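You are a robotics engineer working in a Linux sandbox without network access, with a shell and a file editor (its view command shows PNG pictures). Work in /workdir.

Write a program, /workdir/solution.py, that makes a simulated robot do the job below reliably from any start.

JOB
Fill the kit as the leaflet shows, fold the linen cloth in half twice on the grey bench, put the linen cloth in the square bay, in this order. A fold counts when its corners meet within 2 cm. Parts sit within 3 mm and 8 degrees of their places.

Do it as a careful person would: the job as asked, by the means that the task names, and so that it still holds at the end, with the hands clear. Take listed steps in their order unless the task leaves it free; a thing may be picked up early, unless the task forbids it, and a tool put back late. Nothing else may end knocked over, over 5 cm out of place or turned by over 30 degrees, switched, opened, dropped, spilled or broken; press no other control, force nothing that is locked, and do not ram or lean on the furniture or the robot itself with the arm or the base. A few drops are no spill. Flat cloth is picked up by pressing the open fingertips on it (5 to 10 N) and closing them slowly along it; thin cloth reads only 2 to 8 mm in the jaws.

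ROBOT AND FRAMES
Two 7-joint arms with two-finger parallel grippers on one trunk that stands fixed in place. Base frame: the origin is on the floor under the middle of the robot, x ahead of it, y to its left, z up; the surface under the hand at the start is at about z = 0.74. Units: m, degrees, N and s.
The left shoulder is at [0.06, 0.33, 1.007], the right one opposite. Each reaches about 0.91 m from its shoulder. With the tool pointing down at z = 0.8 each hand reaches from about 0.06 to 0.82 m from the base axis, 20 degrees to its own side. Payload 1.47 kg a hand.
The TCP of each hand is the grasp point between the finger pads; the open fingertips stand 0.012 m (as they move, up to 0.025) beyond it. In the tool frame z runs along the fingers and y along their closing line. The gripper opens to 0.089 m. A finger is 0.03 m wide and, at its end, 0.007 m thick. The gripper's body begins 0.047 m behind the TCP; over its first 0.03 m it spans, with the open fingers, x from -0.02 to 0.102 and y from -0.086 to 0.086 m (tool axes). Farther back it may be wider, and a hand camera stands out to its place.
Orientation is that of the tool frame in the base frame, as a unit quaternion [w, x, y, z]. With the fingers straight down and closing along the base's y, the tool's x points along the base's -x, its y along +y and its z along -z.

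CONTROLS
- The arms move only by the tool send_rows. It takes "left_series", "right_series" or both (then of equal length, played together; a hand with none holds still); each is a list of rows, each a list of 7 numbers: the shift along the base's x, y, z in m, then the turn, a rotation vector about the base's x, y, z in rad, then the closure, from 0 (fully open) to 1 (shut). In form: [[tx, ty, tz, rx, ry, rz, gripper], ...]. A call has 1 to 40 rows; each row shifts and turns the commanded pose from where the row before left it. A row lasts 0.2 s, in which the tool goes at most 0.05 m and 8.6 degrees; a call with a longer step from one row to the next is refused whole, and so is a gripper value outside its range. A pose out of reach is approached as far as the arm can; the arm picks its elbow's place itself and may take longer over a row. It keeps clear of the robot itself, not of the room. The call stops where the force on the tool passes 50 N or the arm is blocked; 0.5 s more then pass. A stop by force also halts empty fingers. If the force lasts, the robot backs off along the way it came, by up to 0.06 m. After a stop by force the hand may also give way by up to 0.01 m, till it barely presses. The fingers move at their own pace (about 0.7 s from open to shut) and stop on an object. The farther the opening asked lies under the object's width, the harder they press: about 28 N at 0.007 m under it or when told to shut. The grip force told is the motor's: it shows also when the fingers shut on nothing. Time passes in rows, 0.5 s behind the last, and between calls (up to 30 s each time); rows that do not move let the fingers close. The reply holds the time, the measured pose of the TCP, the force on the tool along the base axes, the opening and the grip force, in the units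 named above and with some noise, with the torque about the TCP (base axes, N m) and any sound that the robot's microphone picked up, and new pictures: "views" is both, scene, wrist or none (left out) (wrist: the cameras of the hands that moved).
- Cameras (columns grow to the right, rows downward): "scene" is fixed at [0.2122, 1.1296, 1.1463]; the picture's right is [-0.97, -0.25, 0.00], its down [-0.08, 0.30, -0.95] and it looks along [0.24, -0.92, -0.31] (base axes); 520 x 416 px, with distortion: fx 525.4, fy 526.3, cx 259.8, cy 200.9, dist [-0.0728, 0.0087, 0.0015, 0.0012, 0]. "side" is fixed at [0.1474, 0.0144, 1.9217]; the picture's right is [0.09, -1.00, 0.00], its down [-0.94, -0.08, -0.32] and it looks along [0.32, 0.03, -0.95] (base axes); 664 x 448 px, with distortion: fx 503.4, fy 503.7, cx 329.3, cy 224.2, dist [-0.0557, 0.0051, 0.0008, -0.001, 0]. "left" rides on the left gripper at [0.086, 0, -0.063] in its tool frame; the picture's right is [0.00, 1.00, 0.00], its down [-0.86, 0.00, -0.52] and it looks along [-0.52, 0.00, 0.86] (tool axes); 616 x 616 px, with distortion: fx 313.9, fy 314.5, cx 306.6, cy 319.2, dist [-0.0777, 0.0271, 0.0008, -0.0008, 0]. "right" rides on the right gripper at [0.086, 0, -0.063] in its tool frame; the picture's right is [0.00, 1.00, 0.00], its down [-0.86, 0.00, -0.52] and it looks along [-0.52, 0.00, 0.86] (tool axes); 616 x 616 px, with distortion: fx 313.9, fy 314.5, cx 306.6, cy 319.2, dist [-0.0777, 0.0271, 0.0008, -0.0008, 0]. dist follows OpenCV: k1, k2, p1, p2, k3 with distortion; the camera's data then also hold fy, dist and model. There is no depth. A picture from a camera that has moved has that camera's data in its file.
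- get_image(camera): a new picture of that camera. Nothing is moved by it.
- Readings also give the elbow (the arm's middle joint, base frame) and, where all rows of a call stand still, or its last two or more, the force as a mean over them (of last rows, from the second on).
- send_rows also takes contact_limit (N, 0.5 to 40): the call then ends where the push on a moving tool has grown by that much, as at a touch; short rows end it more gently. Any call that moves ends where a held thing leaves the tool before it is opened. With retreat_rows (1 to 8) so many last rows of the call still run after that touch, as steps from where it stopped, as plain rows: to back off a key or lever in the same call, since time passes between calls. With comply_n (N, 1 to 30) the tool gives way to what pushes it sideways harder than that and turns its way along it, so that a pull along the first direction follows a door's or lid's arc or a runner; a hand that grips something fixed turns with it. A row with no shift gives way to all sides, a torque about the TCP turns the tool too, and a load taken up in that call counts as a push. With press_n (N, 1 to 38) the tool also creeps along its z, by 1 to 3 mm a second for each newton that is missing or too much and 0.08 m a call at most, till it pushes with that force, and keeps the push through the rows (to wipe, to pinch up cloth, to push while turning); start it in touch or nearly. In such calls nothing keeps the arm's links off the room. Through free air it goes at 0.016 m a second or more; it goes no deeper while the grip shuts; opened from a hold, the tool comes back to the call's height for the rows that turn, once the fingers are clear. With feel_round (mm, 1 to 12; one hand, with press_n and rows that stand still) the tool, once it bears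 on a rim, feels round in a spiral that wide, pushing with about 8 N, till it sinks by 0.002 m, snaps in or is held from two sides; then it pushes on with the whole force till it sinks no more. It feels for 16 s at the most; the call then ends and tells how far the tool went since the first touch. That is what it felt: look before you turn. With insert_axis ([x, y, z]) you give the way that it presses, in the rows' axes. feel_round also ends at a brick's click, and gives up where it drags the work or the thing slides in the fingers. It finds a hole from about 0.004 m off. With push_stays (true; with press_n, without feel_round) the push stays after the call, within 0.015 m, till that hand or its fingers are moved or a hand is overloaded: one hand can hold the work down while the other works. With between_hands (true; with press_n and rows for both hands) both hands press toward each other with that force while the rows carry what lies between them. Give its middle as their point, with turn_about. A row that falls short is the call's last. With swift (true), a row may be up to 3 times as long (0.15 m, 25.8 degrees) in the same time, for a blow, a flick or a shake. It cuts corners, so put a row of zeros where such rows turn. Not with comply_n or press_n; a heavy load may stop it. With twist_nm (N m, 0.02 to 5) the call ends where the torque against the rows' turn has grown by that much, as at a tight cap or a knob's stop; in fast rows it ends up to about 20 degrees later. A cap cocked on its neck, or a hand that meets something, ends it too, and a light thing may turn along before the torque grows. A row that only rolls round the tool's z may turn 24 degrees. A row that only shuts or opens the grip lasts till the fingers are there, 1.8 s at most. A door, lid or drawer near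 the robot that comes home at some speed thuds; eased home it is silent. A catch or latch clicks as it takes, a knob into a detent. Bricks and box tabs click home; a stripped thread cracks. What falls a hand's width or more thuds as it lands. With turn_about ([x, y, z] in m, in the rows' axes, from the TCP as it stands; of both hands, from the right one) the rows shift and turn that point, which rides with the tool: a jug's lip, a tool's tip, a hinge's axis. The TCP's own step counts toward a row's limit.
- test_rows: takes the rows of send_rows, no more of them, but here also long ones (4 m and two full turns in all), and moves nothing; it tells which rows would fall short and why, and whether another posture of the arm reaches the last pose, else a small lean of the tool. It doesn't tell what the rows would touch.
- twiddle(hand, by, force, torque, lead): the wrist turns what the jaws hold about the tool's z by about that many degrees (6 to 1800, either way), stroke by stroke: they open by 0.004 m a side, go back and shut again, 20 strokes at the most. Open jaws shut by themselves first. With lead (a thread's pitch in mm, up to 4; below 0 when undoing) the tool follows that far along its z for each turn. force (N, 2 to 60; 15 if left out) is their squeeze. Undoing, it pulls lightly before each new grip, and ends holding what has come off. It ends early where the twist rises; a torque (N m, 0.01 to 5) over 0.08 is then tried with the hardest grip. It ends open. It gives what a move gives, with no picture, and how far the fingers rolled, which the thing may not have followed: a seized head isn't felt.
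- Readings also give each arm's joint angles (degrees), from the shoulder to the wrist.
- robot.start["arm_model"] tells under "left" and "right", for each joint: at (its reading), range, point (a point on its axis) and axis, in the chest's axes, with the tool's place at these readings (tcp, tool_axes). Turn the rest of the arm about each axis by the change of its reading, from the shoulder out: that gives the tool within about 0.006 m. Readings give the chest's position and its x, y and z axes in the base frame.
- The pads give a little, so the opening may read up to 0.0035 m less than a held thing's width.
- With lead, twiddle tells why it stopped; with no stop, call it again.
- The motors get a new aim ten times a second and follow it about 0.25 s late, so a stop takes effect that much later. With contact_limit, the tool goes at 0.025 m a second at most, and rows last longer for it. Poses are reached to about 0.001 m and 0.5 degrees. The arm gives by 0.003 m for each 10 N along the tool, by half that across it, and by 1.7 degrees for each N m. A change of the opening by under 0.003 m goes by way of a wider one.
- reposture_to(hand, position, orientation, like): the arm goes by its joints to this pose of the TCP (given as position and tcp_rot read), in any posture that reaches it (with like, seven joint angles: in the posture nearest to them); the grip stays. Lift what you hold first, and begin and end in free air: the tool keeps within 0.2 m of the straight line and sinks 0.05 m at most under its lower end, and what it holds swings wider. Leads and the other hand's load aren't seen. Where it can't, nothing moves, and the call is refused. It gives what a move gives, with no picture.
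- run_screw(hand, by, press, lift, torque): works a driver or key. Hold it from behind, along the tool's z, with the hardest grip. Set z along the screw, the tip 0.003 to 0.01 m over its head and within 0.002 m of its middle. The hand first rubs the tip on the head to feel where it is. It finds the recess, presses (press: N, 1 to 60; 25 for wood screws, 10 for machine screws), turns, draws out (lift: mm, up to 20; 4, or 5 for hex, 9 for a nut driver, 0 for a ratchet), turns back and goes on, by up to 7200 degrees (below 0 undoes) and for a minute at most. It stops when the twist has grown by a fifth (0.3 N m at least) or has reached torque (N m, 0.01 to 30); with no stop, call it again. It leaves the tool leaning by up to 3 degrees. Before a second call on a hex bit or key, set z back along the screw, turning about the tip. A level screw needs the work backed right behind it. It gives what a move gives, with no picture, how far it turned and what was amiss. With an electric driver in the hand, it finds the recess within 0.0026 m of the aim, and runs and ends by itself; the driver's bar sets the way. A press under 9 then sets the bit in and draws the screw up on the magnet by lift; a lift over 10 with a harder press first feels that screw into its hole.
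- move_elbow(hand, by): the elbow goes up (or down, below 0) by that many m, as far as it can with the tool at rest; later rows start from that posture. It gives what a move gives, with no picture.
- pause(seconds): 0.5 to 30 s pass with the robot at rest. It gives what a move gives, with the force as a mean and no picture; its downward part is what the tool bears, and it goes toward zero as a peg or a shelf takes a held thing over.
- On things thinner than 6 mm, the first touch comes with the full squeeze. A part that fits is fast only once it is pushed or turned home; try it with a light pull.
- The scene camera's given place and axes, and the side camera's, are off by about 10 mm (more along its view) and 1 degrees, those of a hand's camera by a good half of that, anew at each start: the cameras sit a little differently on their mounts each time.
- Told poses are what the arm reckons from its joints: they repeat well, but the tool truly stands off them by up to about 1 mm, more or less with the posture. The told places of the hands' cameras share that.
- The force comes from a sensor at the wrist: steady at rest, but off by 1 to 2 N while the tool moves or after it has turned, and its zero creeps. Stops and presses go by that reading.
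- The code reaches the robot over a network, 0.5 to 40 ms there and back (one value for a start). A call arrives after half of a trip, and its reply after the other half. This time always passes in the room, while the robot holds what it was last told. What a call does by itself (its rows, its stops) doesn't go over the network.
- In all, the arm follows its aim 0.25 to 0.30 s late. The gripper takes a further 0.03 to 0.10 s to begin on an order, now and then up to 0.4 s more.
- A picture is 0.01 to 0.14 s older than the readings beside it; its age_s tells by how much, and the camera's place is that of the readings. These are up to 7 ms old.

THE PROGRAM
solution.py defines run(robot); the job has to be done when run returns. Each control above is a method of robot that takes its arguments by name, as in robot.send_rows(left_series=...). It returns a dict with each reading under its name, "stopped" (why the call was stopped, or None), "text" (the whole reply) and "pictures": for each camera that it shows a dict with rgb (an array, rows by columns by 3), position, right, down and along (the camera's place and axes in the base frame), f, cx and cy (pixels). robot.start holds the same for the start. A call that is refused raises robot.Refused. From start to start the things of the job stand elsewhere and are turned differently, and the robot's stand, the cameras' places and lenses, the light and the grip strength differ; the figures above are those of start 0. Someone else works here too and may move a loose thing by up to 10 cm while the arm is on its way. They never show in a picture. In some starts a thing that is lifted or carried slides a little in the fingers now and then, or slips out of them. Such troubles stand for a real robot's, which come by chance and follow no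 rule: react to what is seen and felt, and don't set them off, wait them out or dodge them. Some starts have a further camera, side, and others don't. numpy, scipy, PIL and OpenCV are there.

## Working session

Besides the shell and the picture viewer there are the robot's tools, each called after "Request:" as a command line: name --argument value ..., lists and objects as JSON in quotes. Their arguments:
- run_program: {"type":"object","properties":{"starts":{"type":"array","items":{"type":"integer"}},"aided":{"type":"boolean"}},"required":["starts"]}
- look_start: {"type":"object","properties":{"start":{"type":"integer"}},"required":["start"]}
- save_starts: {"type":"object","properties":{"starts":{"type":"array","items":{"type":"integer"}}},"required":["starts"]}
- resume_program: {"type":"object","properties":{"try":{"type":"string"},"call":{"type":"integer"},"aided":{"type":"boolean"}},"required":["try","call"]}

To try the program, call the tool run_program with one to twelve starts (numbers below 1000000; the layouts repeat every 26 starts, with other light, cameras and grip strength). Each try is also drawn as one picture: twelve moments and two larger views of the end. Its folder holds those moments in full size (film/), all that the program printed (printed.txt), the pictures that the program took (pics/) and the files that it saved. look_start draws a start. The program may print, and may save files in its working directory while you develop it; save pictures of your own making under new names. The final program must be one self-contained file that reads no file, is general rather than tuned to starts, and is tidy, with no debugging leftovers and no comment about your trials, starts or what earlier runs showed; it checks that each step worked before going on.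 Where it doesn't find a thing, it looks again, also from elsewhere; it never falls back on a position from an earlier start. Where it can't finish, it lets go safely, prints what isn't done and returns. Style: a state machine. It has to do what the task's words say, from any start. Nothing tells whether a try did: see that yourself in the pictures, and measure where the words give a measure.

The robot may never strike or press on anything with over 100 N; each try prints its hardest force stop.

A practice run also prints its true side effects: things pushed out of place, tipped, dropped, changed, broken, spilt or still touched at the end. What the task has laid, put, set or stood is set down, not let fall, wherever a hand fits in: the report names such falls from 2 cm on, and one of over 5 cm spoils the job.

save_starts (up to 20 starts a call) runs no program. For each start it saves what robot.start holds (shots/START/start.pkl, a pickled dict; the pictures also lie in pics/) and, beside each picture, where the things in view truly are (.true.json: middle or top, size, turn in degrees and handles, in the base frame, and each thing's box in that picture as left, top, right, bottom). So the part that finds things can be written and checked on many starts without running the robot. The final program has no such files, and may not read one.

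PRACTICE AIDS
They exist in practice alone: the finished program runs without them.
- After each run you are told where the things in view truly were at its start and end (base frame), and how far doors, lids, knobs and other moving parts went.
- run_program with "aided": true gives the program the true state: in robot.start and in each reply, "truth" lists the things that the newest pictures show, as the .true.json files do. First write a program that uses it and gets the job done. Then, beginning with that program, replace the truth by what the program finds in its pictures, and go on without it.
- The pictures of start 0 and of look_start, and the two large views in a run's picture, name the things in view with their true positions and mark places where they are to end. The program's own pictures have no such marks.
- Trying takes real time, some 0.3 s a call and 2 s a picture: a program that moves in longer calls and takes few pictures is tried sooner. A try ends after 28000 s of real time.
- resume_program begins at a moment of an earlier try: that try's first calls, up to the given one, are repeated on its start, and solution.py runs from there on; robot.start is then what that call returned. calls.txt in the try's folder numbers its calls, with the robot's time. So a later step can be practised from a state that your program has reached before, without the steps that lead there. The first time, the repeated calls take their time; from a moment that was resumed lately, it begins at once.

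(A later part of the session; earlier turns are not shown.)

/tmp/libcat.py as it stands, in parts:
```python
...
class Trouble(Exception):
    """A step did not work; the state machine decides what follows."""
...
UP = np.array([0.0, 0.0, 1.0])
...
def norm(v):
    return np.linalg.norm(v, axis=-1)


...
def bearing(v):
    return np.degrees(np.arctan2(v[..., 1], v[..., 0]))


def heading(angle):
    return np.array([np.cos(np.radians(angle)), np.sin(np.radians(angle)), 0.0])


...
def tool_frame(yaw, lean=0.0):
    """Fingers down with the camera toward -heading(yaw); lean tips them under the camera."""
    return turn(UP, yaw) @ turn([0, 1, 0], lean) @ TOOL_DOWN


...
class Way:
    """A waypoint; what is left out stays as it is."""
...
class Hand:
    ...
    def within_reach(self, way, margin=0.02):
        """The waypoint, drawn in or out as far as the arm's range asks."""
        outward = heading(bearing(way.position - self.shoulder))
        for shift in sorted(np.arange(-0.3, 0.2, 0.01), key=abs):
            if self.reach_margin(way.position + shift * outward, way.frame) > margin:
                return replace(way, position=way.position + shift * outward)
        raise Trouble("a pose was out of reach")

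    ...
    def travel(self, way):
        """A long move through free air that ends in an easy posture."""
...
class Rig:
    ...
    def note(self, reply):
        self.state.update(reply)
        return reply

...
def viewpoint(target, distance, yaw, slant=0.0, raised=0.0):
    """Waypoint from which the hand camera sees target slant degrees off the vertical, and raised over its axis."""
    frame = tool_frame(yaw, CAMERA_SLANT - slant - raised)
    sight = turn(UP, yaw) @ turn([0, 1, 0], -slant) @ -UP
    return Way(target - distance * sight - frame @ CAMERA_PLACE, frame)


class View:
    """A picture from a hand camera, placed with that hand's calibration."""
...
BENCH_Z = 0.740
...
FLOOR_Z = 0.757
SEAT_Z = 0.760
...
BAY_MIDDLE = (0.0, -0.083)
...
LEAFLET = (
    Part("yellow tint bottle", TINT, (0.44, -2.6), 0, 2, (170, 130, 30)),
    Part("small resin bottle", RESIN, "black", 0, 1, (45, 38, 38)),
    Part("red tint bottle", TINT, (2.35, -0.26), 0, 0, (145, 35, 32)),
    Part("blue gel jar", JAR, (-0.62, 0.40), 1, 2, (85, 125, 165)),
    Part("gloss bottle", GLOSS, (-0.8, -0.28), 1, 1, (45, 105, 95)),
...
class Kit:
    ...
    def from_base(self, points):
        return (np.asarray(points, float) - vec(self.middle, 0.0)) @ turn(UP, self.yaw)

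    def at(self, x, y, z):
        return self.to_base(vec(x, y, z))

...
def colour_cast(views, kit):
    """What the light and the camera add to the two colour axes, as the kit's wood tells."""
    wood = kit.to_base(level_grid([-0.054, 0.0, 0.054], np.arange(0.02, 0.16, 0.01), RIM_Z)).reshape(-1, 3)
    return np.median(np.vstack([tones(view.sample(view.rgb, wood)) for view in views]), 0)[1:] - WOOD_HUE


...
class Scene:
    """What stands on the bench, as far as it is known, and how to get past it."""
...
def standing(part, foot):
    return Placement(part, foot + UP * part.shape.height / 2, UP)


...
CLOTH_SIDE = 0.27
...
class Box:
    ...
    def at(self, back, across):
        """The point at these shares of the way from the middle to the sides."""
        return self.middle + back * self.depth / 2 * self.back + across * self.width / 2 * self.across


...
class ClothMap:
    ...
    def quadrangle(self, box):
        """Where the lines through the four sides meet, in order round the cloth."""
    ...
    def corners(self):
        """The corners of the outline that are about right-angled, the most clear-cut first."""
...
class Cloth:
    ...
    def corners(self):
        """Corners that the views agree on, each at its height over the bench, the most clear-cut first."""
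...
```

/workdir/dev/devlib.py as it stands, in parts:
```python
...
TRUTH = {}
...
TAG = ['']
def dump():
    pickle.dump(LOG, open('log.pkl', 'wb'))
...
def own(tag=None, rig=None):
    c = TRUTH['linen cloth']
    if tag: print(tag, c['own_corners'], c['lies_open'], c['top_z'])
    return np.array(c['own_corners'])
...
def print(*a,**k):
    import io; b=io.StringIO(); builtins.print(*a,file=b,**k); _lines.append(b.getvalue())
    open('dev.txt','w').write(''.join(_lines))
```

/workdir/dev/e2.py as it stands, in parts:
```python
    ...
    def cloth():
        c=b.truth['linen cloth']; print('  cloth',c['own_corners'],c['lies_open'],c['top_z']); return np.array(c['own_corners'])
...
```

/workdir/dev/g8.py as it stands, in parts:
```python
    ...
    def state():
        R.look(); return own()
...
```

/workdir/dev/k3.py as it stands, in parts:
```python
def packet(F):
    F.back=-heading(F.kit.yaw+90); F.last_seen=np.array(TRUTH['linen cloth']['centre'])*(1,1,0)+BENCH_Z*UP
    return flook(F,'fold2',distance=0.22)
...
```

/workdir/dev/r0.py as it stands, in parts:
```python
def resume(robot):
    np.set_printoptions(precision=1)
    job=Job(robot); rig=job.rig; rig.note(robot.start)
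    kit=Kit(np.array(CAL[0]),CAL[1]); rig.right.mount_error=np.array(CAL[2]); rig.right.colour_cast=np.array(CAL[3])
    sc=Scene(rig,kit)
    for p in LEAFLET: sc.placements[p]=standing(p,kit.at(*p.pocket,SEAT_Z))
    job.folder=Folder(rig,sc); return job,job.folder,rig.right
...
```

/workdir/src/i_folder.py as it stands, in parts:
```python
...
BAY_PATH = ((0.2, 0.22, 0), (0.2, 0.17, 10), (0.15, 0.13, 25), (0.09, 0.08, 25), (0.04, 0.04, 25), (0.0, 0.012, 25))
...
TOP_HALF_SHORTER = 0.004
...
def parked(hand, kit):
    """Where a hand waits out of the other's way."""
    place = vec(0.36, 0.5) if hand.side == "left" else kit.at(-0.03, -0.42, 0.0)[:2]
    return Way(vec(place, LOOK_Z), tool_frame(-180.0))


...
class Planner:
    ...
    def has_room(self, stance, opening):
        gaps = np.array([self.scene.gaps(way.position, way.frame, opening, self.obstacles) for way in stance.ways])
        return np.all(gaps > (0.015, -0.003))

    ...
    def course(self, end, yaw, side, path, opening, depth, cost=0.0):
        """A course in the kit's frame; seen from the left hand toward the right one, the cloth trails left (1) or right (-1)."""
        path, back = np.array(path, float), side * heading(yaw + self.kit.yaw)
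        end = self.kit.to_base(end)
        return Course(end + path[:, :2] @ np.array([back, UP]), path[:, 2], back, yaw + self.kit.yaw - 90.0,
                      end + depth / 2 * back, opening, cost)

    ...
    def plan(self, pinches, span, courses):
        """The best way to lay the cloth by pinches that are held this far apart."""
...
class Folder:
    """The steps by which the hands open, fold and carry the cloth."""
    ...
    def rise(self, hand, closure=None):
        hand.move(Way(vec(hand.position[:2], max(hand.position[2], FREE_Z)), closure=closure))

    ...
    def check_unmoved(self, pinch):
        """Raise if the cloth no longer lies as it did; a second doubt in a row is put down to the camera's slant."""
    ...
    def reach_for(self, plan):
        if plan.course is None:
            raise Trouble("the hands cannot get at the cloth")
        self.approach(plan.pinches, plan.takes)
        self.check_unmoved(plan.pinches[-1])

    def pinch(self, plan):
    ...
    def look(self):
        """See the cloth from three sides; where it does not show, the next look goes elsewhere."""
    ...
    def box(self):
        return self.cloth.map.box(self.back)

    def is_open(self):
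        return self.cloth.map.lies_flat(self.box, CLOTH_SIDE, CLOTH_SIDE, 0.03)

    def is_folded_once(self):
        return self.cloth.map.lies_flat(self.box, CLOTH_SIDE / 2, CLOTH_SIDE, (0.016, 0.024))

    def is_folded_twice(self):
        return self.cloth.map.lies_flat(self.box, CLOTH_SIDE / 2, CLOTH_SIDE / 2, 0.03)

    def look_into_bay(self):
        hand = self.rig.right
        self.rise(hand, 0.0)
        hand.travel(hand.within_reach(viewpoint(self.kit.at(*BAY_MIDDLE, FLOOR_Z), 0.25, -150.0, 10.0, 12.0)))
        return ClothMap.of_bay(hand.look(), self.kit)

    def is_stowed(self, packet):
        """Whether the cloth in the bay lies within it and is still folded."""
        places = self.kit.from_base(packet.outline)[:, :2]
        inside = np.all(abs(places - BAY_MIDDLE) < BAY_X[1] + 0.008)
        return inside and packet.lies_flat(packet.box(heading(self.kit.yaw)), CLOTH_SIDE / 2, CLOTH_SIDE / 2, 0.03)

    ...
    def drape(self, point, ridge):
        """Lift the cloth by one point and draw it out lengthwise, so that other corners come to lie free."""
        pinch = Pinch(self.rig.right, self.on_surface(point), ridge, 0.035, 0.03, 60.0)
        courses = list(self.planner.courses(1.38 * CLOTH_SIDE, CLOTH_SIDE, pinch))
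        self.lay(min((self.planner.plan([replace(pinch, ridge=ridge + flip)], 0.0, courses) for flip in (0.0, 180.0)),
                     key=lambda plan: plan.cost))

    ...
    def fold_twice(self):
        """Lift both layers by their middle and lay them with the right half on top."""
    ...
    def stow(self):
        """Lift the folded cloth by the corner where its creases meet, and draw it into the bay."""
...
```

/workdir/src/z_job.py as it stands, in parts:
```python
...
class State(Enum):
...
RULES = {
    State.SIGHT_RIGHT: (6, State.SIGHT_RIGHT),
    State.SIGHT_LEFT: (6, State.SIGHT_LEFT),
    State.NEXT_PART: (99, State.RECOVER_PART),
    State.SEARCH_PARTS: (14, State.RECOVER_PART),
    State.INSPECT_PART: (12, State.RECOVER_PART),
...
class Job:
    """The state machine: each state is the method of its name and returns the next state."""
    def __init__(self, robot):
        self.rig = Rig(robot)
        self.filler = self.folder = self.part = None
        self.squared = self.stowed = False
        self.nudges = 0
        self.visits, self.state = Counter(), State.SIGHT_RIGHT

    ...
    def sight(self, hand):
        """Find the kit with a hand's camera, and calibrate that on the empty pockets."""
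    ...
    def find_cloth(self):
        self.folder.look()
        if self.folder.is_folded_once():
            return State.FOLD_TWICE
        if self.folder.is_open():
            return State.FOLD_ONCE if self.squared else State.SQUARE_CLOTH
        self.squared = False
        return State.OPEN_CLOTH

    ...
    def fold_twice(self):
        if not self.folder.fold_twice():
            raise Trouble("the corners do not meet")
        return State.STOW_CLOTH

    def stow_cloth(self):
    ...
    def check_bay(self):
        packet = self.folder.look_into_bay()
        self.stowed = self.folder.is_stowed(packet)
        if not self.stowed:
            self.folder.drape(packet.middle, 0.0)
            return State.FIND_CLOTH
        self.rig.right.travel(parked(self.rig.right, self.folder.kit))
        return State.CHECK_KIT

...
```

```bash
cd /workdir && sed -i 's/return np.all(gaps > (0.015, -0.003))/return np.all(gaps > (0.008, -0.003))/' src/i_folder.py && python3 - <<'E'
p='src/i_folder.py'; s=open(p).read()
s=s.replace('''        self.check_unmoved(plan.pinches[-1])
''','''        if self.cloth:
            self.check_unmoved(plan.pinches[-1])
''')
s=s.replace('''        hand = self.rig.right
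        self.rise(hand, 0.0)
        hand.travel(hand.within_reach(viewpoint(self.kit.at(*BAY''','''        hand, self.cloth = self.rig.right, None
        self.rise(hand, 0.0)
        hand.travel(hand.within_reach(viewpoint(self.kit.at(*BAY''')
open(p,'w').write(s)
p='src/z_job.py'; s=open(p).read()
s=s.replace('''        if self.folder.is_folded_once():
            return State.FOLD_TWICE
''','''        if self.folded and self.folder.is_folded_twice():
            return State.STOW_CLOTH
        if self.folded:
            self.folded = False
            return State.DRAPE_CLOTH
        if self.folder.is_folded_once():
            return State.FOLD_TWICE
''')
s=s.replace('''        if not self.folder.fold_twice():
            raise Trouble("the corners do not meet")
        return State.STOW_CLOTH
''','''        self.folder.fold_twice()
        self.folded = True
        return State.FIND_CLOTH
''')
s=s.replace("self.squared = self.stowed = False","self.squared = self.folded = self.stowed = False")
s=s.replace('''            self.folder.drape(packet.middle, 0.0)
''','''            self.folded = False
            self.folder.drape(packet.middle, 0.0)
''')
open(p,'w').write(s)
E
cat > dev/m0.py <<'E'
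# cloth statistics
def mm(x): return np.round(np.asarray(x)*1000).astype(int).tolist()
def ms(x): return ','.join(map(str,mm(x)))
def spread(C): return norm(C[:,None]-C).max()
def pplan(p,kit):
    d=lambda s:','.join(map(str,s.attitude.tolist())); c=p.course
    return 'none' if c is None else f"c{p.cost:.1f} b{bearing(c.back):.0f} "+' '.join(d(a)+'>'+d(b) for a,b in zip(p.takes,p.carries))
def wrapm(cls,name,before=None,after=None):
    f=getattr(cls,name)
    def g(self,*a,**k):
        if before: before(self,*a,**k)
        r=f(self,*a,**k)
        if after: after(self,r,*a,**k)
        return r
    setattr(cls,name,g)
def has(): return 'linen cloth' in TRUTH
def peek(h): return View(h.rig.note(h.rig.robot.get_image(camera=h.side))['pictures'][h.side],h)
def stack(back,z=0.741):
    C=own(); D=C-C.mean(0); return f'S{spread(C)*1000:.0f} b {ms(D@back)} s {ms(D@np.cross(back,UP))} z {ms(C[:,2]-z)}'
def _looked(F,r):
    m=F.cloth.map; b=F.box; s=f'  a{m.area/CLOTH_SIDE**2:.2f} {b.depth*1000:.0f}x{b.width*1000:.0f} f{m.area/b.depth/b.width:.2f}'
    if not has(): print(s); return
    C=own()
    if F.is_open():
        Q=m.quadrangle(b); Q=Q[[norm(Q-c).argmin() for c in C]]; sk=lambda C:(norm(C[0]-C[2])-norm(C[1]-C[3]))/2**.5*1000
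        print(s,'skew %.0f true %.0f'%(sk(Q),sk(C)),'err',ms(norm(Q-C)))
    elif 0.45<m.area/CLOTH_SIDE**2<0.6 and b.depth<0.17:
        o=np.argsort(C@b.across); P=[sorted(o[:2]),sorted(o[2:])]
        print(s,'STRIP',' '.join(f'{i}{j} al {mm((C[i]-C[j])@b.across)} bk {mm((C[i]-C[j])@b.back)}' for i,j in P),'z',ms(C[:,2]-0.741))
    elif spread(C)<0.08: print(s,'PACKET',stack(b.back))
    else: print(s,' '.join(f"{'S' if k.striped else 'p'}{k.score*100:.0f}/c{norm(C-k.tip).argmin()}:{norm(C-k.tip).min()*1000:.0f}" for k in F.cloth.corners[:4]))
wrapm(Folder,'look',after=_looked)
def _carry(F,p,last=None):
    s=''
    if has() and len(p.pinches)==1 and p.pinches[0].opening>0.08:
        h=p.pinches[0].hand; peek(h); s=' legs '+ms((own()-h.position)@heading(p.pinches[0].ridge+90))
    print('  ',pplan(p,F.kit),'jaw',' '.join(f'{q.hand.opening*1000:.1f}' for q in p.pinches)+s)
wrapm(Folder,'carry',before=_carry)
def _st(F,r,packet):
    b=packet.box(heading(F.kit.yaw)); P=F.kit.from_base(packet.outline)[:,:2]-BAY_MIDDLE
    s=f'  bay {r} {b.depth*1000:.0f}x{b.width*1000:.0f} f{packet.area/b.depth/b.width:.2f} {ms(P.min(0))} {ms(P.max(0))}'
    if has(): s+=f" FINAL {stack(heading(-45),FLOOR_Z)} at {ms((F.kit.from_base(own().mean(0))[:2]-BAY_MIDDLE))}"
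    print(s)
wrapm(Folder,'is_stowed',after=_st)
QUIET=('next_part','put_part','find_cloth','sight_left','sight_right','check_bay')
def spy(job):
    for st in State:
        n=st.name.lower()
        if hasattr(job,n):
            def wrapf(f,n):
                def g():
                    TAG[0]=n+(' '+job.part.name if job.part else '')
                    if n not in QUIET: print(round(job.rig.state['t']),TAG[0])
                    return f()
                return g
            setattr(job,n,wrapf(getattr(job,n),n))
def main(robot,prepare=None):
    np.set_printoptions(precision=1)
    job=Job(robot); job.rig.note(robot.start)
    if prepare: prepare(job)
    spy(job)
    try: job.run(); print('END',round(job.rig.state['t']))
    except Exception:
        import traceback; print(traceback.format_exc()[-900:])
    finally: dump()
def cloth_only(job,most=14):
    def sr():
        job.rig.left.travel(parked(job.rig.left,None)); kit=job.sight(job.rig.right); sc=Scene(job.rig,kit)
        print('CAL',repr((kit.middle.round(5).tolist(),round(float(kit.yaw),3),job.rig.right.mount_error.round(5).tolist(),job.rig.right.colour_cast.round(3).tolist())))
        for p in LEAFLET: sc.placements[p]=standing(p,kit.at(*p.pocket,SEAT_Z))
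        job.folder=Folder(job.rig,sc); return State.FIND_CLOTH
    job.sight_right=sr; job.check_kit=lambda: State.END
    RULES[State.FIND_CLOTH]=(most,State.FIND_CLOTH)
E
cat > dev/r2.py <<'E'
@guarded
def run(robot):
    global FOLD_PATH,BAY_PATH,TOP_HALF_SHORTER
    job,F,R=resume(robot); F.back=heading(180); F.last_seen=F.kit.at(-0.08,-0.36,BENCH_Z); F.look()
    FOLD_PATH=ARG.get('fold',FOLD_PATH); BAY_PATH=ARG.get('bay',BAY_PATH); TOP_HALF_SHORTER=ARG.get('shift',TOP_HALF_SHORTER)
    wrapm(Folder,'slip_off',before=lambda F,p:(peek(R),print('  down',stack(p.course.back))))
    F.fold_twice(); F.look(); F.stow(); F.is_stowed(F.look_into_bay())
E
./rs 075_start9 dev/r2.py "ARG=dict(shift=-0.004,fold=((0.09,0.15,35),(0.08,0.085,35),(0.07,0.07,35),(0.035,0.04,35),(0,0.012,35)))"
```

```text
(no output)
```

Request:
resume_program --try "075_start9" --call 155 --aided true

```text
start 9: the program ran to its end; ended at 420 s after 50 calls; force stops 0; side effects: none; picture: runs/080_start9/film.png
truly, at the start (base frame, m): green gel jar middle [0.651, 0.492, 0.754], turned 44.0 degrees; blue gel jar middle [0.413, 0.466, 0.754], turned -13.0 degrees; pink gel jar middle [0.481, 0.483, 0.754], turned -7.0 degrees; purple gel jar middle [0.57, 0.443, 0.754], turned -101.0 degrees; beige gel jar middle [0.49, 0.396, 0.766], turned 14.0 degrees; ring mould middle [0.457, 0.261, 0.763], turned -83.0 degrees; mixing beaker middle [0.661, 0.248, 0.772], turned 88.0 degrees; gloss bottle middle [0.402, 0.246, 0.779], turned 158.0 degrees; yellow tint bottle middle [0.717, 0.451, 0.775], turned 44.0 degrees; red tint bottle middle [0.743, 0.387, 0.787], turned -98.0 degrees; small resin bottle middle [0.529, 0.298, 0.799], turned -138.0 degrees;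 linen cloth middle [0.578, -0.391, 0.759], its own corners [[0.606, -0.505, 0.741], [0.592, -0.412, 0.741], [0.563, -0.293, 0.741], [0.476, -0.424, 0.741]], 26% lying open; grey bench top [0.785, 0.155, 0.74], turned -90.0 degrees; square bay top [0.562, -0.056, 0.757], turned -90.0 degrees; class kit middle [0.562, 0.027, 0.762], turned -90.0 degrees; kit board middle [0.68, 0.125, 0.75], turned -90.0 degrees
truly, at the end (base frame, m): green gel jar middle [0.651, 0.492, 0.754], turned 44.0 degrees; blue gel jar middle [0.413, 0.466, 0.754], turned -13.0 degrees; pink gel jar middle [0.481, 0.483, 0.754], turned -7.0 degrees; purple gel jar middle [0.57, 0.443, 0.754], turned -101.0 degrees; beige gel jar middle [0.49, 0.396, 0.766], turned 14.0 degrees; ring mould middle [0.457, 0.261, 0.763], turned -83.0 degrees; mixing beaker middle [0.661, 0.248, 0.772], turned 88.0 degrees; gloss bottle middle [0.402, 0.246, 0.779], turned 158.0 degrees; yellow tint bottle middle [0.717, 0.451, 0.775], turned 44.0 degrees; red tint bottle middle [0.743, 0.387, 0.787], turned -98.0 degrees; small resin bottle middle [0.529, 0.298, 0.799], turned -138.0 degrees; linen cloth middle [0.57, -0.061, 0.764], its own corners [[0.66, -0.091, 0.781], [0.644, -0.096, 0.771], [0.582, -0.152, 0.789], [0.625, -0.126, 0.777]], 32% lying open; square bay top [0.562, -0.056, 0.757], turned -90.0 degrees; class kit middle [0.562, 0.027, 0.762], turned -90.0 degrees; kit board middle [0.68, 0.125, 0.75], turned -90.0 degrees; class kit leaflet middle [0.844, 0.125, 0.885], turned -90.0 degrees
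```

```bash
cd /workdir && ./ex; ./sh 4 360 3:
```

```text
runs/080_start9/
  a0.51 141x280 f0.94 STRIP 01 al 0 bk 4 23 al -4 bk 1 z 2,2,3,0
   c0.0 b-90 0,0,0>0,0,0 jaw 9.6 legs 84,84,-70,-75
  down S29 b 6,0,-16,9 s 5,-11,10,-4 z 4,5,0,0
  a0.25 144x136 f0.94 PACKET S29 b 6,1,-16,9 s 5,-10,10,-5 z 4,5,0,0
   c0.0 b-45 0,0,0>0,0,0 jaw 2.7
  down S99 b 4,-4,-6,6 s -41,-25,57,10 z 39,30,48,35
  bay False 43x187 f0.62 74,-95 117,92 FINAL S99 b 5,-3,-7,5 s -41,-26,58,9 z 24,14,32,20 at 65,-61
08:59:08
```

View /workdir/v/a.png

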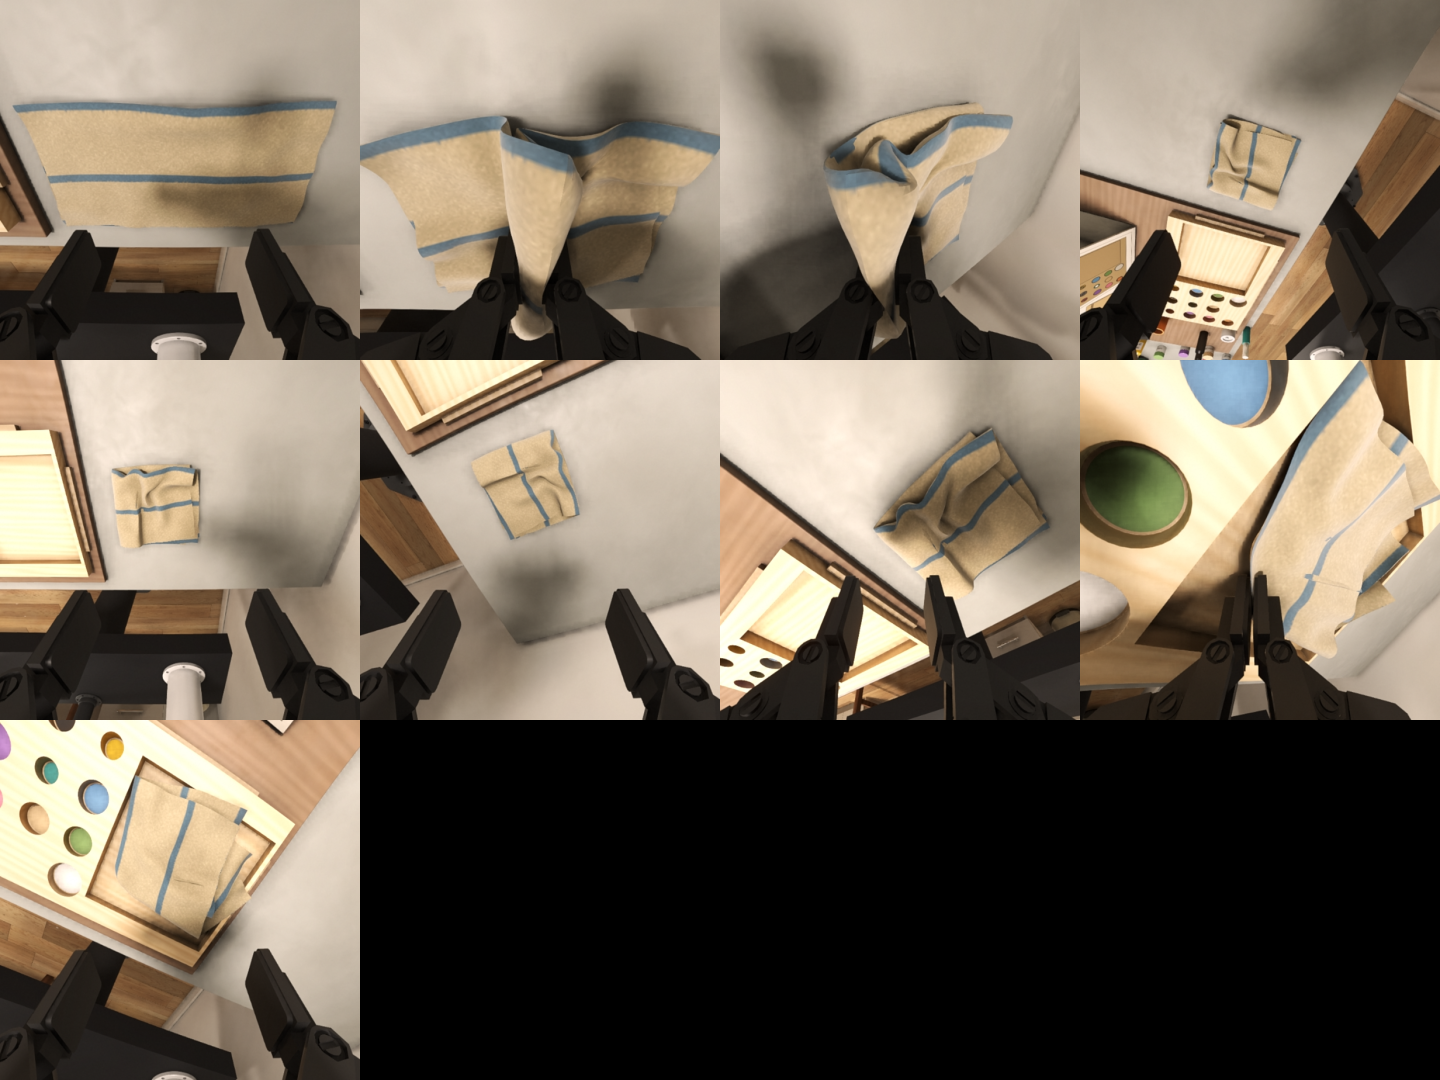

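```bash
cd /workdir && cat > dev/r3.py <<'E'
@guarded
def run(robot):
    global FOLD_END
    job,F,R=resume(robot); F.back=heading(180); F.last_seen=F.kit.at(-0.08,-0.36,BENCH_Z); F.look()
    FOLD_END=(0.0,-0.36)
    wrapm(Folder,'slip_off',before=lambda F,p:(peek(R),print('  down',stack(p.course.back))))
    F.fold_twice(); F.look(); b=F.box
    for yaw,sl in ((-180,62),(-90,62)):
        R.travel(R.within_reach(viewpoint(b.at(-0.5,0),0.2,yaw,sl,12))); R.look()
    R.travel(Way(b.middle+0.15*UP,tool_frame(-180))); R.look(); print(TRUTH['linen cloth']['top_z'])
E
./rs 075_start9 dev/r3.py ""
```

```text
(no output)
```

Request:
resume_program --try "075_start9" --call 155 --aided true

```text
start 9: the program ran to its end; ended at 392 s after 44 calls; force stops 0; side effects: none; picture: runs/081_start9/film.png
truly, at the start (base frame, m): green gel jar middle [0.651, 0.492, 0.754], turned 44.0 degrees; blue gel jar middle [0.413, 0.466, 0.754], turned -13.0 degrees; pink gel jar middle [0.481, 0.483, 0.754], turned -7.0 degrees; purple gel jar middle [0.57, 0.443, 0.754], turned -101.0 degrees; beige gel jar middle [0.49, 0.396, 0.766], turned 14.0 degrees; ring mould middle [0.457, 0.261, 0.763], turned -83.0 degrees; mixing beaker middle [0.661, 0.248, 0.772], turned 88.0 degrees; gloss bottle middle [0.402, 0.246, 0.779], turned 158.0 degrees; yellow tint bottle middle [0.717, 0.451, 0.775], turned 44.0 degrees; red tint bottle middle [0.743, 0.387, 0.787], turned -98.0 degrees; small resin bottle middle [0.529, 0.298, 0.799], turned -138.0 degrees; linen cloth middle [0.578, -0.391, 0.759], its own corners [[0.606, -0.505, 0.741], [0.592, -0.412, 0.741], [0.563, -0.293, 0.741], [0.476, -0.424, 0.741]], 26% lying open; grey bench top [0.785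, 0.155, 0.74], turned -90.0 degrees; square bay top [0.562, -0.056, 0.757], turned -90.0 degrees; class kit middle [0.562, 0.027, 0.762], turned -90.0 degrees; kit board middle [0.68, 0.125, 0.75], turned -90.0 degrees
truly, at the end (base frame, m): green gel jar middle [0.651, 0.492, 0.754], turned 44.0 degrees; blue gel jar middle [0.413, 0.466, 0.754], turned -13.0 degrees; pink gel jar middle [0.481, 0.483, 0.754], turned -7.0 degrees; purple gel jar middle [0.57, 0.443, 0.754], turned -101.0 degrees; beige gel jar middle [0.49, 0.396, 0.766], turned 14.0 degrees; ring mould middle [0.457, 0.261, 0.763], turned -83.0 degrees; mixing beaker middle [0.661, 0.248, 0.772], turned 88.0 degrees; gloss bottle middle [0.402, 0.246, 0.779], turned 158.0 degrees; yellow tint bottle middle [0.717, 0.451, 0.775], turned 44.0 degrees; red tint bottle middle [0.743, 0.387, 0.787], turned -98.0 degrees; small resin bottle middle [0.529, 0.298, 0.799], turned -138.0 degrees; linen cloth middle [0.563, -0.35, 0.744], its own corners [[0.497, -0.406, 0.748], [0.505, -0.409, 0.748], [0.496, -0.412, 0.741], [0.507, -0.433, 0.744]], 27% lying open; square bay top [0.562, -0.056, 0.757], turned -90.0 degrees; class kit middle [0.562, 0.027, 0.762], turned -90.0 degrees
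```

```bash
cd /workdir && ./ex; ./sh 3 460 -3:; r=$(ls -dt runs/*/ | head -1); tail -2 $r/calls.txt | cut -c1-150
```

```text
runs/081_start9/
  a0.51 141x280 f0.94 STRIP 01 al 0 bk 4 23 al -4 bk 1 z 2,2,3,0
   c0.0 b-90 0,0,0>0,0,0 jaw 6.4 legs 75,75,-81,-89
  down S29 b -10,-4,-4,18 s 4,-4,6,-5 z 7,6,0,3
  a0.27 156x137 f0.90 PACKET S29 b -9,-6,-3,18 s 4,-4,5,-5 z 7,7,0,3
0.767
09:28:14
198 391.8 s pause
199 391.8 s get_image
```

View /workdir/v/a.png

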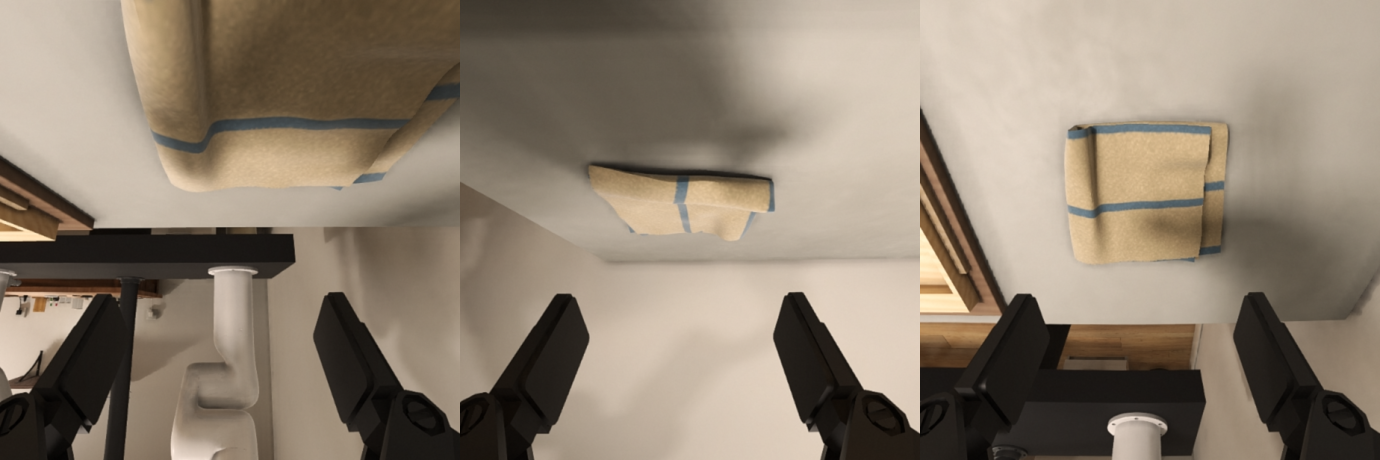

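```bash
cd /workdir && ls -lt --time-style=+%H:%M dev/*.py | awk '{print $6,$7}' | tac | tr '\n' ' '; echo; for f in g0 g4 g7 j2; do echo "#### $f"; cut -c1-220 dev/$f.py | head -48; done; ls *.md notes* 2>/dev/null
```

```text
00:26 dev/lib0.py 00:26 dev/e1.py 00:29 dev/kin.py 00:29 dev/e2.py 00:32 dev/e3.py 00:41 dev/e4.py 00:44 dev/e5.py 00:46 dev/e6.py 01:07 dev/e7.py 01:10 dev/cl0.py 01:10 dev/e8.py 01:14 dev/e9.py 01:17 dev/e10.py 01:25 dev/n1.py 01:27 dev/s1.py 01:30 dev/s2.py 01:43 dev/t_plan.py 01:49 dev/k1.py 02:04 dev/t_col.py 02:05 dev/t_parts.py 02:09 dev/k2.py 02:57 dev/arm.py 02:57 dev/cl1.py 02:57 dev/f1.py 02:59 dev/f2.py 03:06 dev/g1.py 03:17 dev/g2.py 03:23 dev/g0.py 03:23 dev/g3.py 03:37 dev/g4.py 03:42 dev/g5.py 03:42 dev/devlib.py 03:55 dev/g6.py 04:07 dev/h0.py 04:07 dev/g7.py 04:17 dev/g8.py 04:26 dev/g9.py 04:35 dev/i1.py 04:44 dev/i2.py 05:24 dev/j0.py 05:36 dev/j1.py 06:04 dev/i0.py 06:18 dev/j2.py 07:13 dev/k3.py 07:42 dev/m1.py 08:25 dev/r0.py 08:37 dev/r1.py 08:50 dev/a1.py 08:56 dev/m0.py 08:56 dev/r2.py 09:25 dev/r3.py 
#### g0
def rcal(rig):
    hand=rig.right; TAG[0]='rcal'
    hand.travel(Way(vec(0.45,0.05,LOOK_Z),tool_frame(-150,15)))
    views=[hand.look()]
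    score,kit,_=match_pockets(views[0],LEAFLET,(0.45,0.1),0.3); print('score',score,kit)
    for y,yaw in ((0.09,-50),(0.09,-130),(0.09,-210)):
        hand.move(hand.within_reach(viewpoint(kit.at(0.0,y,RIM_Z),0.25,yaw,25.0))); views.append(hand.look())
    kit,hand.mount_error=calibrate(views,kit.at(0.0,0.09,0.0)); hand.colour_cast=colour_cast(views,kit)
    print('kit',(kit.middle-tr('class kit')[:2])*1000,kit.yaw,hand.mount_error*1000,hand.colour_cast)
    return kit
def short(tag):
    C=own(); c=TRUTH['linen cloth']; print(tag,c['lies_open'],c['top_z'],'z',(C[:,2]*1000-741).round().astype(int).tolist(),' '.join(f'{i}{j}:{norm(C[i]-C[j])*1000:.0f}' for i in range(4) for j in range(i+1,4))); return 
def _hanging(self,pinches):
    t=TAG[0]; TAG[0]='hang'
    for p in pinches: p.hand.look()
    C=short('  hang')
    for p in pinches: i=norm(C-p.nip).argmin(); print('   ',p.hand.side,i,((C[i]-p.nip)@p.hand.frame*1000).round(),p.hand.opening*1000,p.hand.reading('gripper_force'))
    TAG[0]=t
Folder.hanging=_hanging
_take=Folder.take
def _take2(self,p):
    _take(self,p); print('  take',p.hand.side,round(self.rig.state['t']),((p.nip-p.point)*1000).round(1),round(p.hand.opening*1000,1),p.hand.reading('gripper_force'),p.hand.force[2])
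Folder.take=_take2
def flook(F,tag,**k):
    TAG[0]=tag; cl=F.look(**k); C=short(tag)
    f=lambda k:f"{'S' if k.striped else 'p'}{k.score:.2f}/{(k.tip[2]-BENCH_Z)*1000:.0f}/c{norm(C-k.tip).argmin()}:{norm(C-k.tip).min()*1000:.0f}"
    print('   area',round(cl.map.area/CLOTH_SIDE**2,3),[f(k) for k in cl.corners[:5]]); return cl
def setup(robot):
    rig=crig(robot); kit=rcal(rig); F=Folder(rig,Scene(rig,kit)); print('CAL',repr((kit.middle.round(5).tolist(),round(float(kit.yaw),3),rig.right.mount_error.round(5).tolist())))
    return rig,F
def guarded(f):
    def run(robot):
        try: f(robot)
        except Trouble as e: print('TROUBLE',e)
        except Exception:
            import traceback; print(traceback.format_exc()[-900:])
        finally: dump()
    return run
def resumed(robot):
    rig=crig(robot); m,y,e=CAL; rig.right.mount_error=vec(e); F=Folder(rig,Scene(rig,Kit(vec(m),y))); F.last_seen=own().mean(0)*(1,1,0)+BENCH_Z*UP
    for h in (rig.left,rig.right):
        if h.opening<0.012: h.closure=closure_for(HOLD_OPENING)
    return rig,F
def peek(rig,tag):
    TAG[0]=tag; rig.right.look(); return short(tag)
#### g4
def both(rig,*shifts,**k):
    L,R=rig.left,rig.right; l,r=L.position.copy(),R.position.copy()
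    rig.together([Way(l+vec(s),step=st) for *s,st in shifts],[Way(r+vec(s),step=st) for *s,st in shifts],**k)
def peek2(rig,tag):
    TAG[0]=tag; rig.left.look(); rig.right.look(); C=short(tag)
    for h in (rig.left,rig.right):
        t=tip(h); i=norm(C-t).argmin(); print('    ',h.side,i,'tip',t,'corner-tip',((C[i]-t)*1000).round())
@guarded
def run(robot):
    rig,F=resumed(robot); L,R=rig.left,rig.right; peek2(rig,'hang'); print(L.frame,R.frame)
    u=unit((R.position-L.position)*(1,1,0)); back=np.cross(UP,u); print(back)
    back=heading(round(bearing(tip(R)-tip(L))+90)); path=lay_path(0.254)@np.array([back,UP]); d=np.diff(path,axis=0)
    both(rig,(*d[0],0.015),(*(d[0]+d[1]),0.015)); peek2(rig,'half')
    both(rig,(*d[2],0.015)); peek2(rig,'low')
    both(rig,(*d[3],0.015),(*(d[3]+d[4]),0.015)); peek2(rig,'down')
    rig.together(*[[Way(closure=closure_for(PINCH_OPENING),rows=3),Way(rows=2)]]*2); peek2(rig,'open')
    both(rig,(0,0,0.04,0.02)); peek2(rig,'up')
#### g7
@guarded
def run(robot):
    rig,F=resumed(robot); truebox(F); cl=flook(F,'fold1',distance=0.27); box=cl.map.box(F.back); R=rig.right
    pinch=Pinch(R,box.at(-1,0)+0.010*box.back,bearing(-box.back),0.06,0.03)
    global ATTITUDES
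    ATTITUDES=np.array([(0,0,15),(180,0,-15)])
    courses=list(F.courses(CLOTH_SIDE/2,CLOTH_SIDE/2+0.1,pinch))
    plans=[F.plan([pinch],0.0,[replace(c,ridge=c.ridge+f) for c in courses]) for f in (0,180)]
    _t=rig.together; n=[0]
    def tg(w,**k):
        r=_t(w,**k); n[0]+=1
        if n[0]<3: TAG[0]='mid'; R.look(); short('mid')
        return r
    rig.together=tg
    F.lay(min(plans,key=lambda p:p.cost)); flook(F,'fold2',distance=0.22)
#### j2
def nway(p,fr0,back,tilt,**k):
    f=turn(np.cross(back,UP),tilt)@fr0; return Way(vec(p)-nip_offset(f),f,**k)
def grab(F,M,ridge,op,snap_,sweep=np.zeros(3),force=10,tilt=0.0,back=None):
    R=F.rig.right; fr0=min([tool_frame(ridge+s) for s in (0,180)],key=lambda f:abs(R.roll(M,f))); fr=fr0 if not tilt else turn(np.cross(back,UP),tilt)@fr0
    pos=lambda p,h,o=0.0: p+h*UP-nip_offset(fr)+(TIP_BEYOND_TCP-tip_beyond(o))*fr[:,2]*(o>0)
    A=M+sweep
    R.move(Way(vec(R.position[:2],max(R.position[2],0.83))),Way(pos(A,0.07),fr,closure_for(op)),Way(pos(A,0.007,op),step=0.015))
    R.move(Way(rows=8),Way(R.position-sweep*(1-snap_/op),closure=closure_for(max(snap_,HOLD_OPENING)),rows=int((op-snap_)/0.003)),Way(rows=2),Way(closure=1.0),Way(rows=3),press_n=force,insert_axis=[0,0,-1])
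    print('  grab',round(R.opening*1000,1),'z',round((R.position+nip_offset(fr))[2]*1000-740,1)); TAG[0]='mid'; R.look(); short('  held'); return fr0
def drag(F,fr0,back,end,pts,tilt,z):
    R=F.rig.right; W=lambda d,h,t,**k: nway(vec(end[:2],z)+d*back+h*UP,fr0,back,t,**k)
    for i,(d,h,t) in enumerate(pts):
        R.move(W(d,h,t,step=0.015),Way(rows=3 if i==0 else 1))
        if i==0: R.look(); short('  hang')
    w=W(0,0.013,tilt,step=0.01); R.move(w); R.look(); short(f'  down {R.opening*1000:.1f}')
    R.move(Way(closure=closure_for(0.02),rows=4),Way(rows=2),Way(w.position-0.06*w.frame[:,2],step=0.008),Way(w.position-0.06*w.frame[:,2]+0.05*UP))
def fold2y(F,cl,op=0.088,sn=0.03,shift=0.0):
    R=F.rig.right; box=cl.map.box(F.back); along('flat',box.across,box.middle)
    fr0=grab(F,box.middle+shift*box.back,bearing(box.back),op,sn); R.move(Way(R.position+0.08*UP,step=0.015))
    back=-heading(F.kit.yaw+90); fr0=min([tool_frame(F.kit.yaw+s) for s in (0,180)],key=lambda f:norm(to_rotvec(f@fr0.T)))
    end=F.kit.at(0,-0.30,BENCH_Z); L=0.10; run=0.21
    drag(F,fr0,back,end,[(run+0.02,L+0.07,35),(run,L+0.02,35),(run*0.75,L*0.8,35),(run*0.5,L*0.57,35),(run*0.25,L*0.33,35)],35,BENCH_Z)
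    F.back=back; F.last_seen=end+0.03*back; return final(F)
def stow(F,cl,op=0.045,gap=0.008,tilt=0.0,side=0.0):
    R=F.rig.right; box=cl.map.box(F.back); E=box.at(-1,side); N=E+(op-gap)*box.back
    fr0=grab(F,N,bearing(box.across),op,0.0,-op/2*box.back,8,tilt,box.back)
    back=-heading(F.kit.yaw+90); fr0=min([tool_frame(F.kit.yaw+s) for s in (0,180)],key=lambda f:norm(to_rotvec(f@fr0.T)))
    end=F.kit.at(0,-0.045,FLOOR_Z); D=(N-end)@back
    drag(F,fr0,back,end,[(D-0.04,0.06,30),(D-0.10,0.075,30),(0.10,0.07,30),(0.03,0.035,30)],30,FLOOR_Z)
    TAG[0]='bay'; F.last_seen=F.kit.at(0,-0.083,FLOOR_Z)
    for yaw in (-110,-180,-250): R.move(R.within_reach(viewpoint(F.last_seen,0.25,yaw,15,12))); R.look()
    short('bay'); print(F.kit.from_base(own()).round(3).tolist(),F.kit.from_base(np.array(TRUTH['linen cloth']['corners'])).round(3).tolist())
def tbox():
    C=own(); m=np.array(TRUTH['linen cloth']['centre']); u=unit((C[2]+C[3]-C[0]-C[1])*(1,1,0)); b=np.cross(UP,u); b*=np.sign(b@(C.mean(0)-m))
    return Box(vec((C.mean(0)-0.065*b)[:2],BENCH_Z),b,0.14,0.28)
def hangtest(F,op,sn,force,shift=0.0,**k):
    R=F.rig.right; box=tbox(); C=own(); u=unit(C[2]-C[1]); print('test',op,sn,force,shift,k,'c0-c1 %.0f c3-c2 %.0f'%((C[1]-C[0])@u*1000,(C[3]-C[2])@u*1000))
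    fr=grab(F,box.middle+shift*box.back,bearing(box.back),op,sn,force=force,**k)
    R.move(Way(R.position+0.08*UP,step=0.015),Way(R.position+0.17*UP,step=0.02),Way(rows=4)); R.look(); C=own(); n=R.position+nip_offset(fr)
    print('  hang',((n-C)[:,2]*1000).round(),'depth',((C-n)@box.back*1000).round(),'side',((C-n)@u*1000).round(),round(R.opening*1000,1))
```

```bash
cd /workdir && for r in 076 077 078; do cat runs/$r*/dev.txt | grep -v "hardest" | cut -c1-170; echo; done; sed -n 1,12p dev/j1.py | cut -c1-250
```

```text
  flat 88.8 [-137, -138, 136, 140] depth [67, 63, 66, 64] top 14
  gathered 40.4 [-115, -115, 113, 117] depth [64, 61, 61, 60] top 31
  gathered 30.0 [-88, -87, 85, 88] depth [61, 58, 58, 57] top 43
  shut 12.0 [-81, -80, 77, 82] depth [60, 57, 54, 57] top 44
  hang 12.0 len [90, 88, 75, 84] z [95, 97, 79, 92] depth [58, 52, 58, 54] side [-5, -8, 19, 4]

  flat 88.8 [-137, -138, 136, 140] depth [67, 63, 66, 64] top 14
  shut 12.0 [-83, -82, 75, 80] depth [60, 57, 54, 57] top 44
  hang 11.6 len [93, 89, 77, 87] z [96, 95, 79, 94] depth [60, 56, 60, 54] side [-4, -5, 21, 5]
  down 11.2 S22 back [6, 6, -15, 4] side [4, -2, 4, -6] z [2, 3, 0, 0] top 44 0.21
  free 88.8 S22 back [5, 6, -15, 3] side [4, -1, 4, -6] z [2, 3, 0, 0] top 20 0.25
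  box [150, 147]
  held 2.4 S21 back [5, 5, -15, 4] side [5, 0, 2, -8] z [2, 3, 0, 0] top 26 0.25
  hang 2.4 S31 back [11, 10, -19, -1] side [-3, 1, 1, 2] z [32, 40, 39, 42] top 207 0.1
  ! 385.3 ['right hand out of reach, approached as far as the arm can: row 38 (row 38: the arm is stretched; short by 0.005 m and 0.0 degrees)']
k (most recent call last):
  File "solution.py", line 2252, in g
    try: f(robot)
         ~^^^^^^^
  File "solution.py", line 2314, in run
    if STOW is not None: ostow(F,R,m,**STOW)
                         ~~~~~^^^^^^^^^^^^^^
  File "solution.py", line 2306, in ostow
    R.move(w[0],Way(rows=4),*w[1:]); rel('down',R,F.back)
    ~~~~~~^^^^^^^^^^^^^^^^^^^^^^^^^
  File "solution.py", line 271, in move
    return self.rig.play({self: self.rows(self.legs(ways))}, **options)
           ~~~~~~~~~~~~~^^^^^^^^^^^^^^^^^^^^^^^^^^^^^^^^^^^^^^^^^^^^^^^
  File "solution.py", line 352, in play
    raise Trouble(reply["stopped"] or "a pose was out of reach")
<run_path>.Trouble: a pose was out of reach


  flat 88.8 [-137, -138, 136, 140] depth [67, 63, 66, 64] top 14
  shut 18.0 [-86, -85, 82, 91] depth [58, 55, 52, 52] top 41
  ! 346.2 ['stopped in row 6 (right hand): the held thing left the tool; the commanded pose is now the measured one']
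                                          ~~~~~~^^^^^^^^^^^^^
  File "solution.py", line 2279, in gather
    R.move(Way(R.position+0.08*UP,step=0.015),Way(R.position+0.15*UP,step=0.02)); hang('hang',box,R)
    ~~~~~~^^^^^^^^^^^^^^^^^^^^^^^^^^^^^^^^^^^^^^^^^^^^^^^^^^^^^^^^^^^^^^^^^^^^^^
  File "solution.py", line 271, in move
    return self.rig.play({self: self.rows(self.legs(ways))}, **options)
           ~~~~~~~~~~~~~^^^^^^^^^^^^^^^^^^^^^^^^^^^^^^^^^^^^^^^^^^^^^^^
  File "solution.py", line 352, in play
    raise Trouble(reply["stopped"] or "a pose was out of reach")
<run_path>.Trouble: stopped in row 6 (right hand): the held thing left the tool; the commanded pose is now the measured one


def hang(tag,rig):
    TAG[0]='mid'; rig.right.look(); C=own(); a,b=[h.position+nip_offset(h.frame) for h in (rig.left,rig.right)]; u=unit((a-b)*(1,1,0)); m=(a+b)/2
    print(f'{tag:8s}',round(rig.state['t']),'side',((C-m)@u*1000).round().tolist(),'z',((C-m)[:,2]*1000).round().tolist(),'skew',round(((C[1]+C[2])/2-m)@unit(a-b)*1000))
@guarded
def run(robot):
    rig,F=resumed(robot); L,R=rig.left,rig.right; hang('first',rig)
    for t in (5,10,20): rig.wait(t); hang('wait',rig)
    pl,pr=L.position.copy(),R.position.copy(); u=unit((L.position+nip_offset(L.frame)-R.position-nip_offset(R.frame))*(1,1,0))
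    for ang in (15,0,30,0,-20,0,12,-8,0):
        s,c=0.115*np.sin(np.radians(ang)),0.115*(1-np.cos(np.radians(ang)))
        rig.together({L:[Way(pl+s*UP-c*u,step=0.02),Way(rows=4)],R:[Way(pr-s*UP+c*u,step=0.02),Way(rows=4)]}); hang(str(ang),rig)
```

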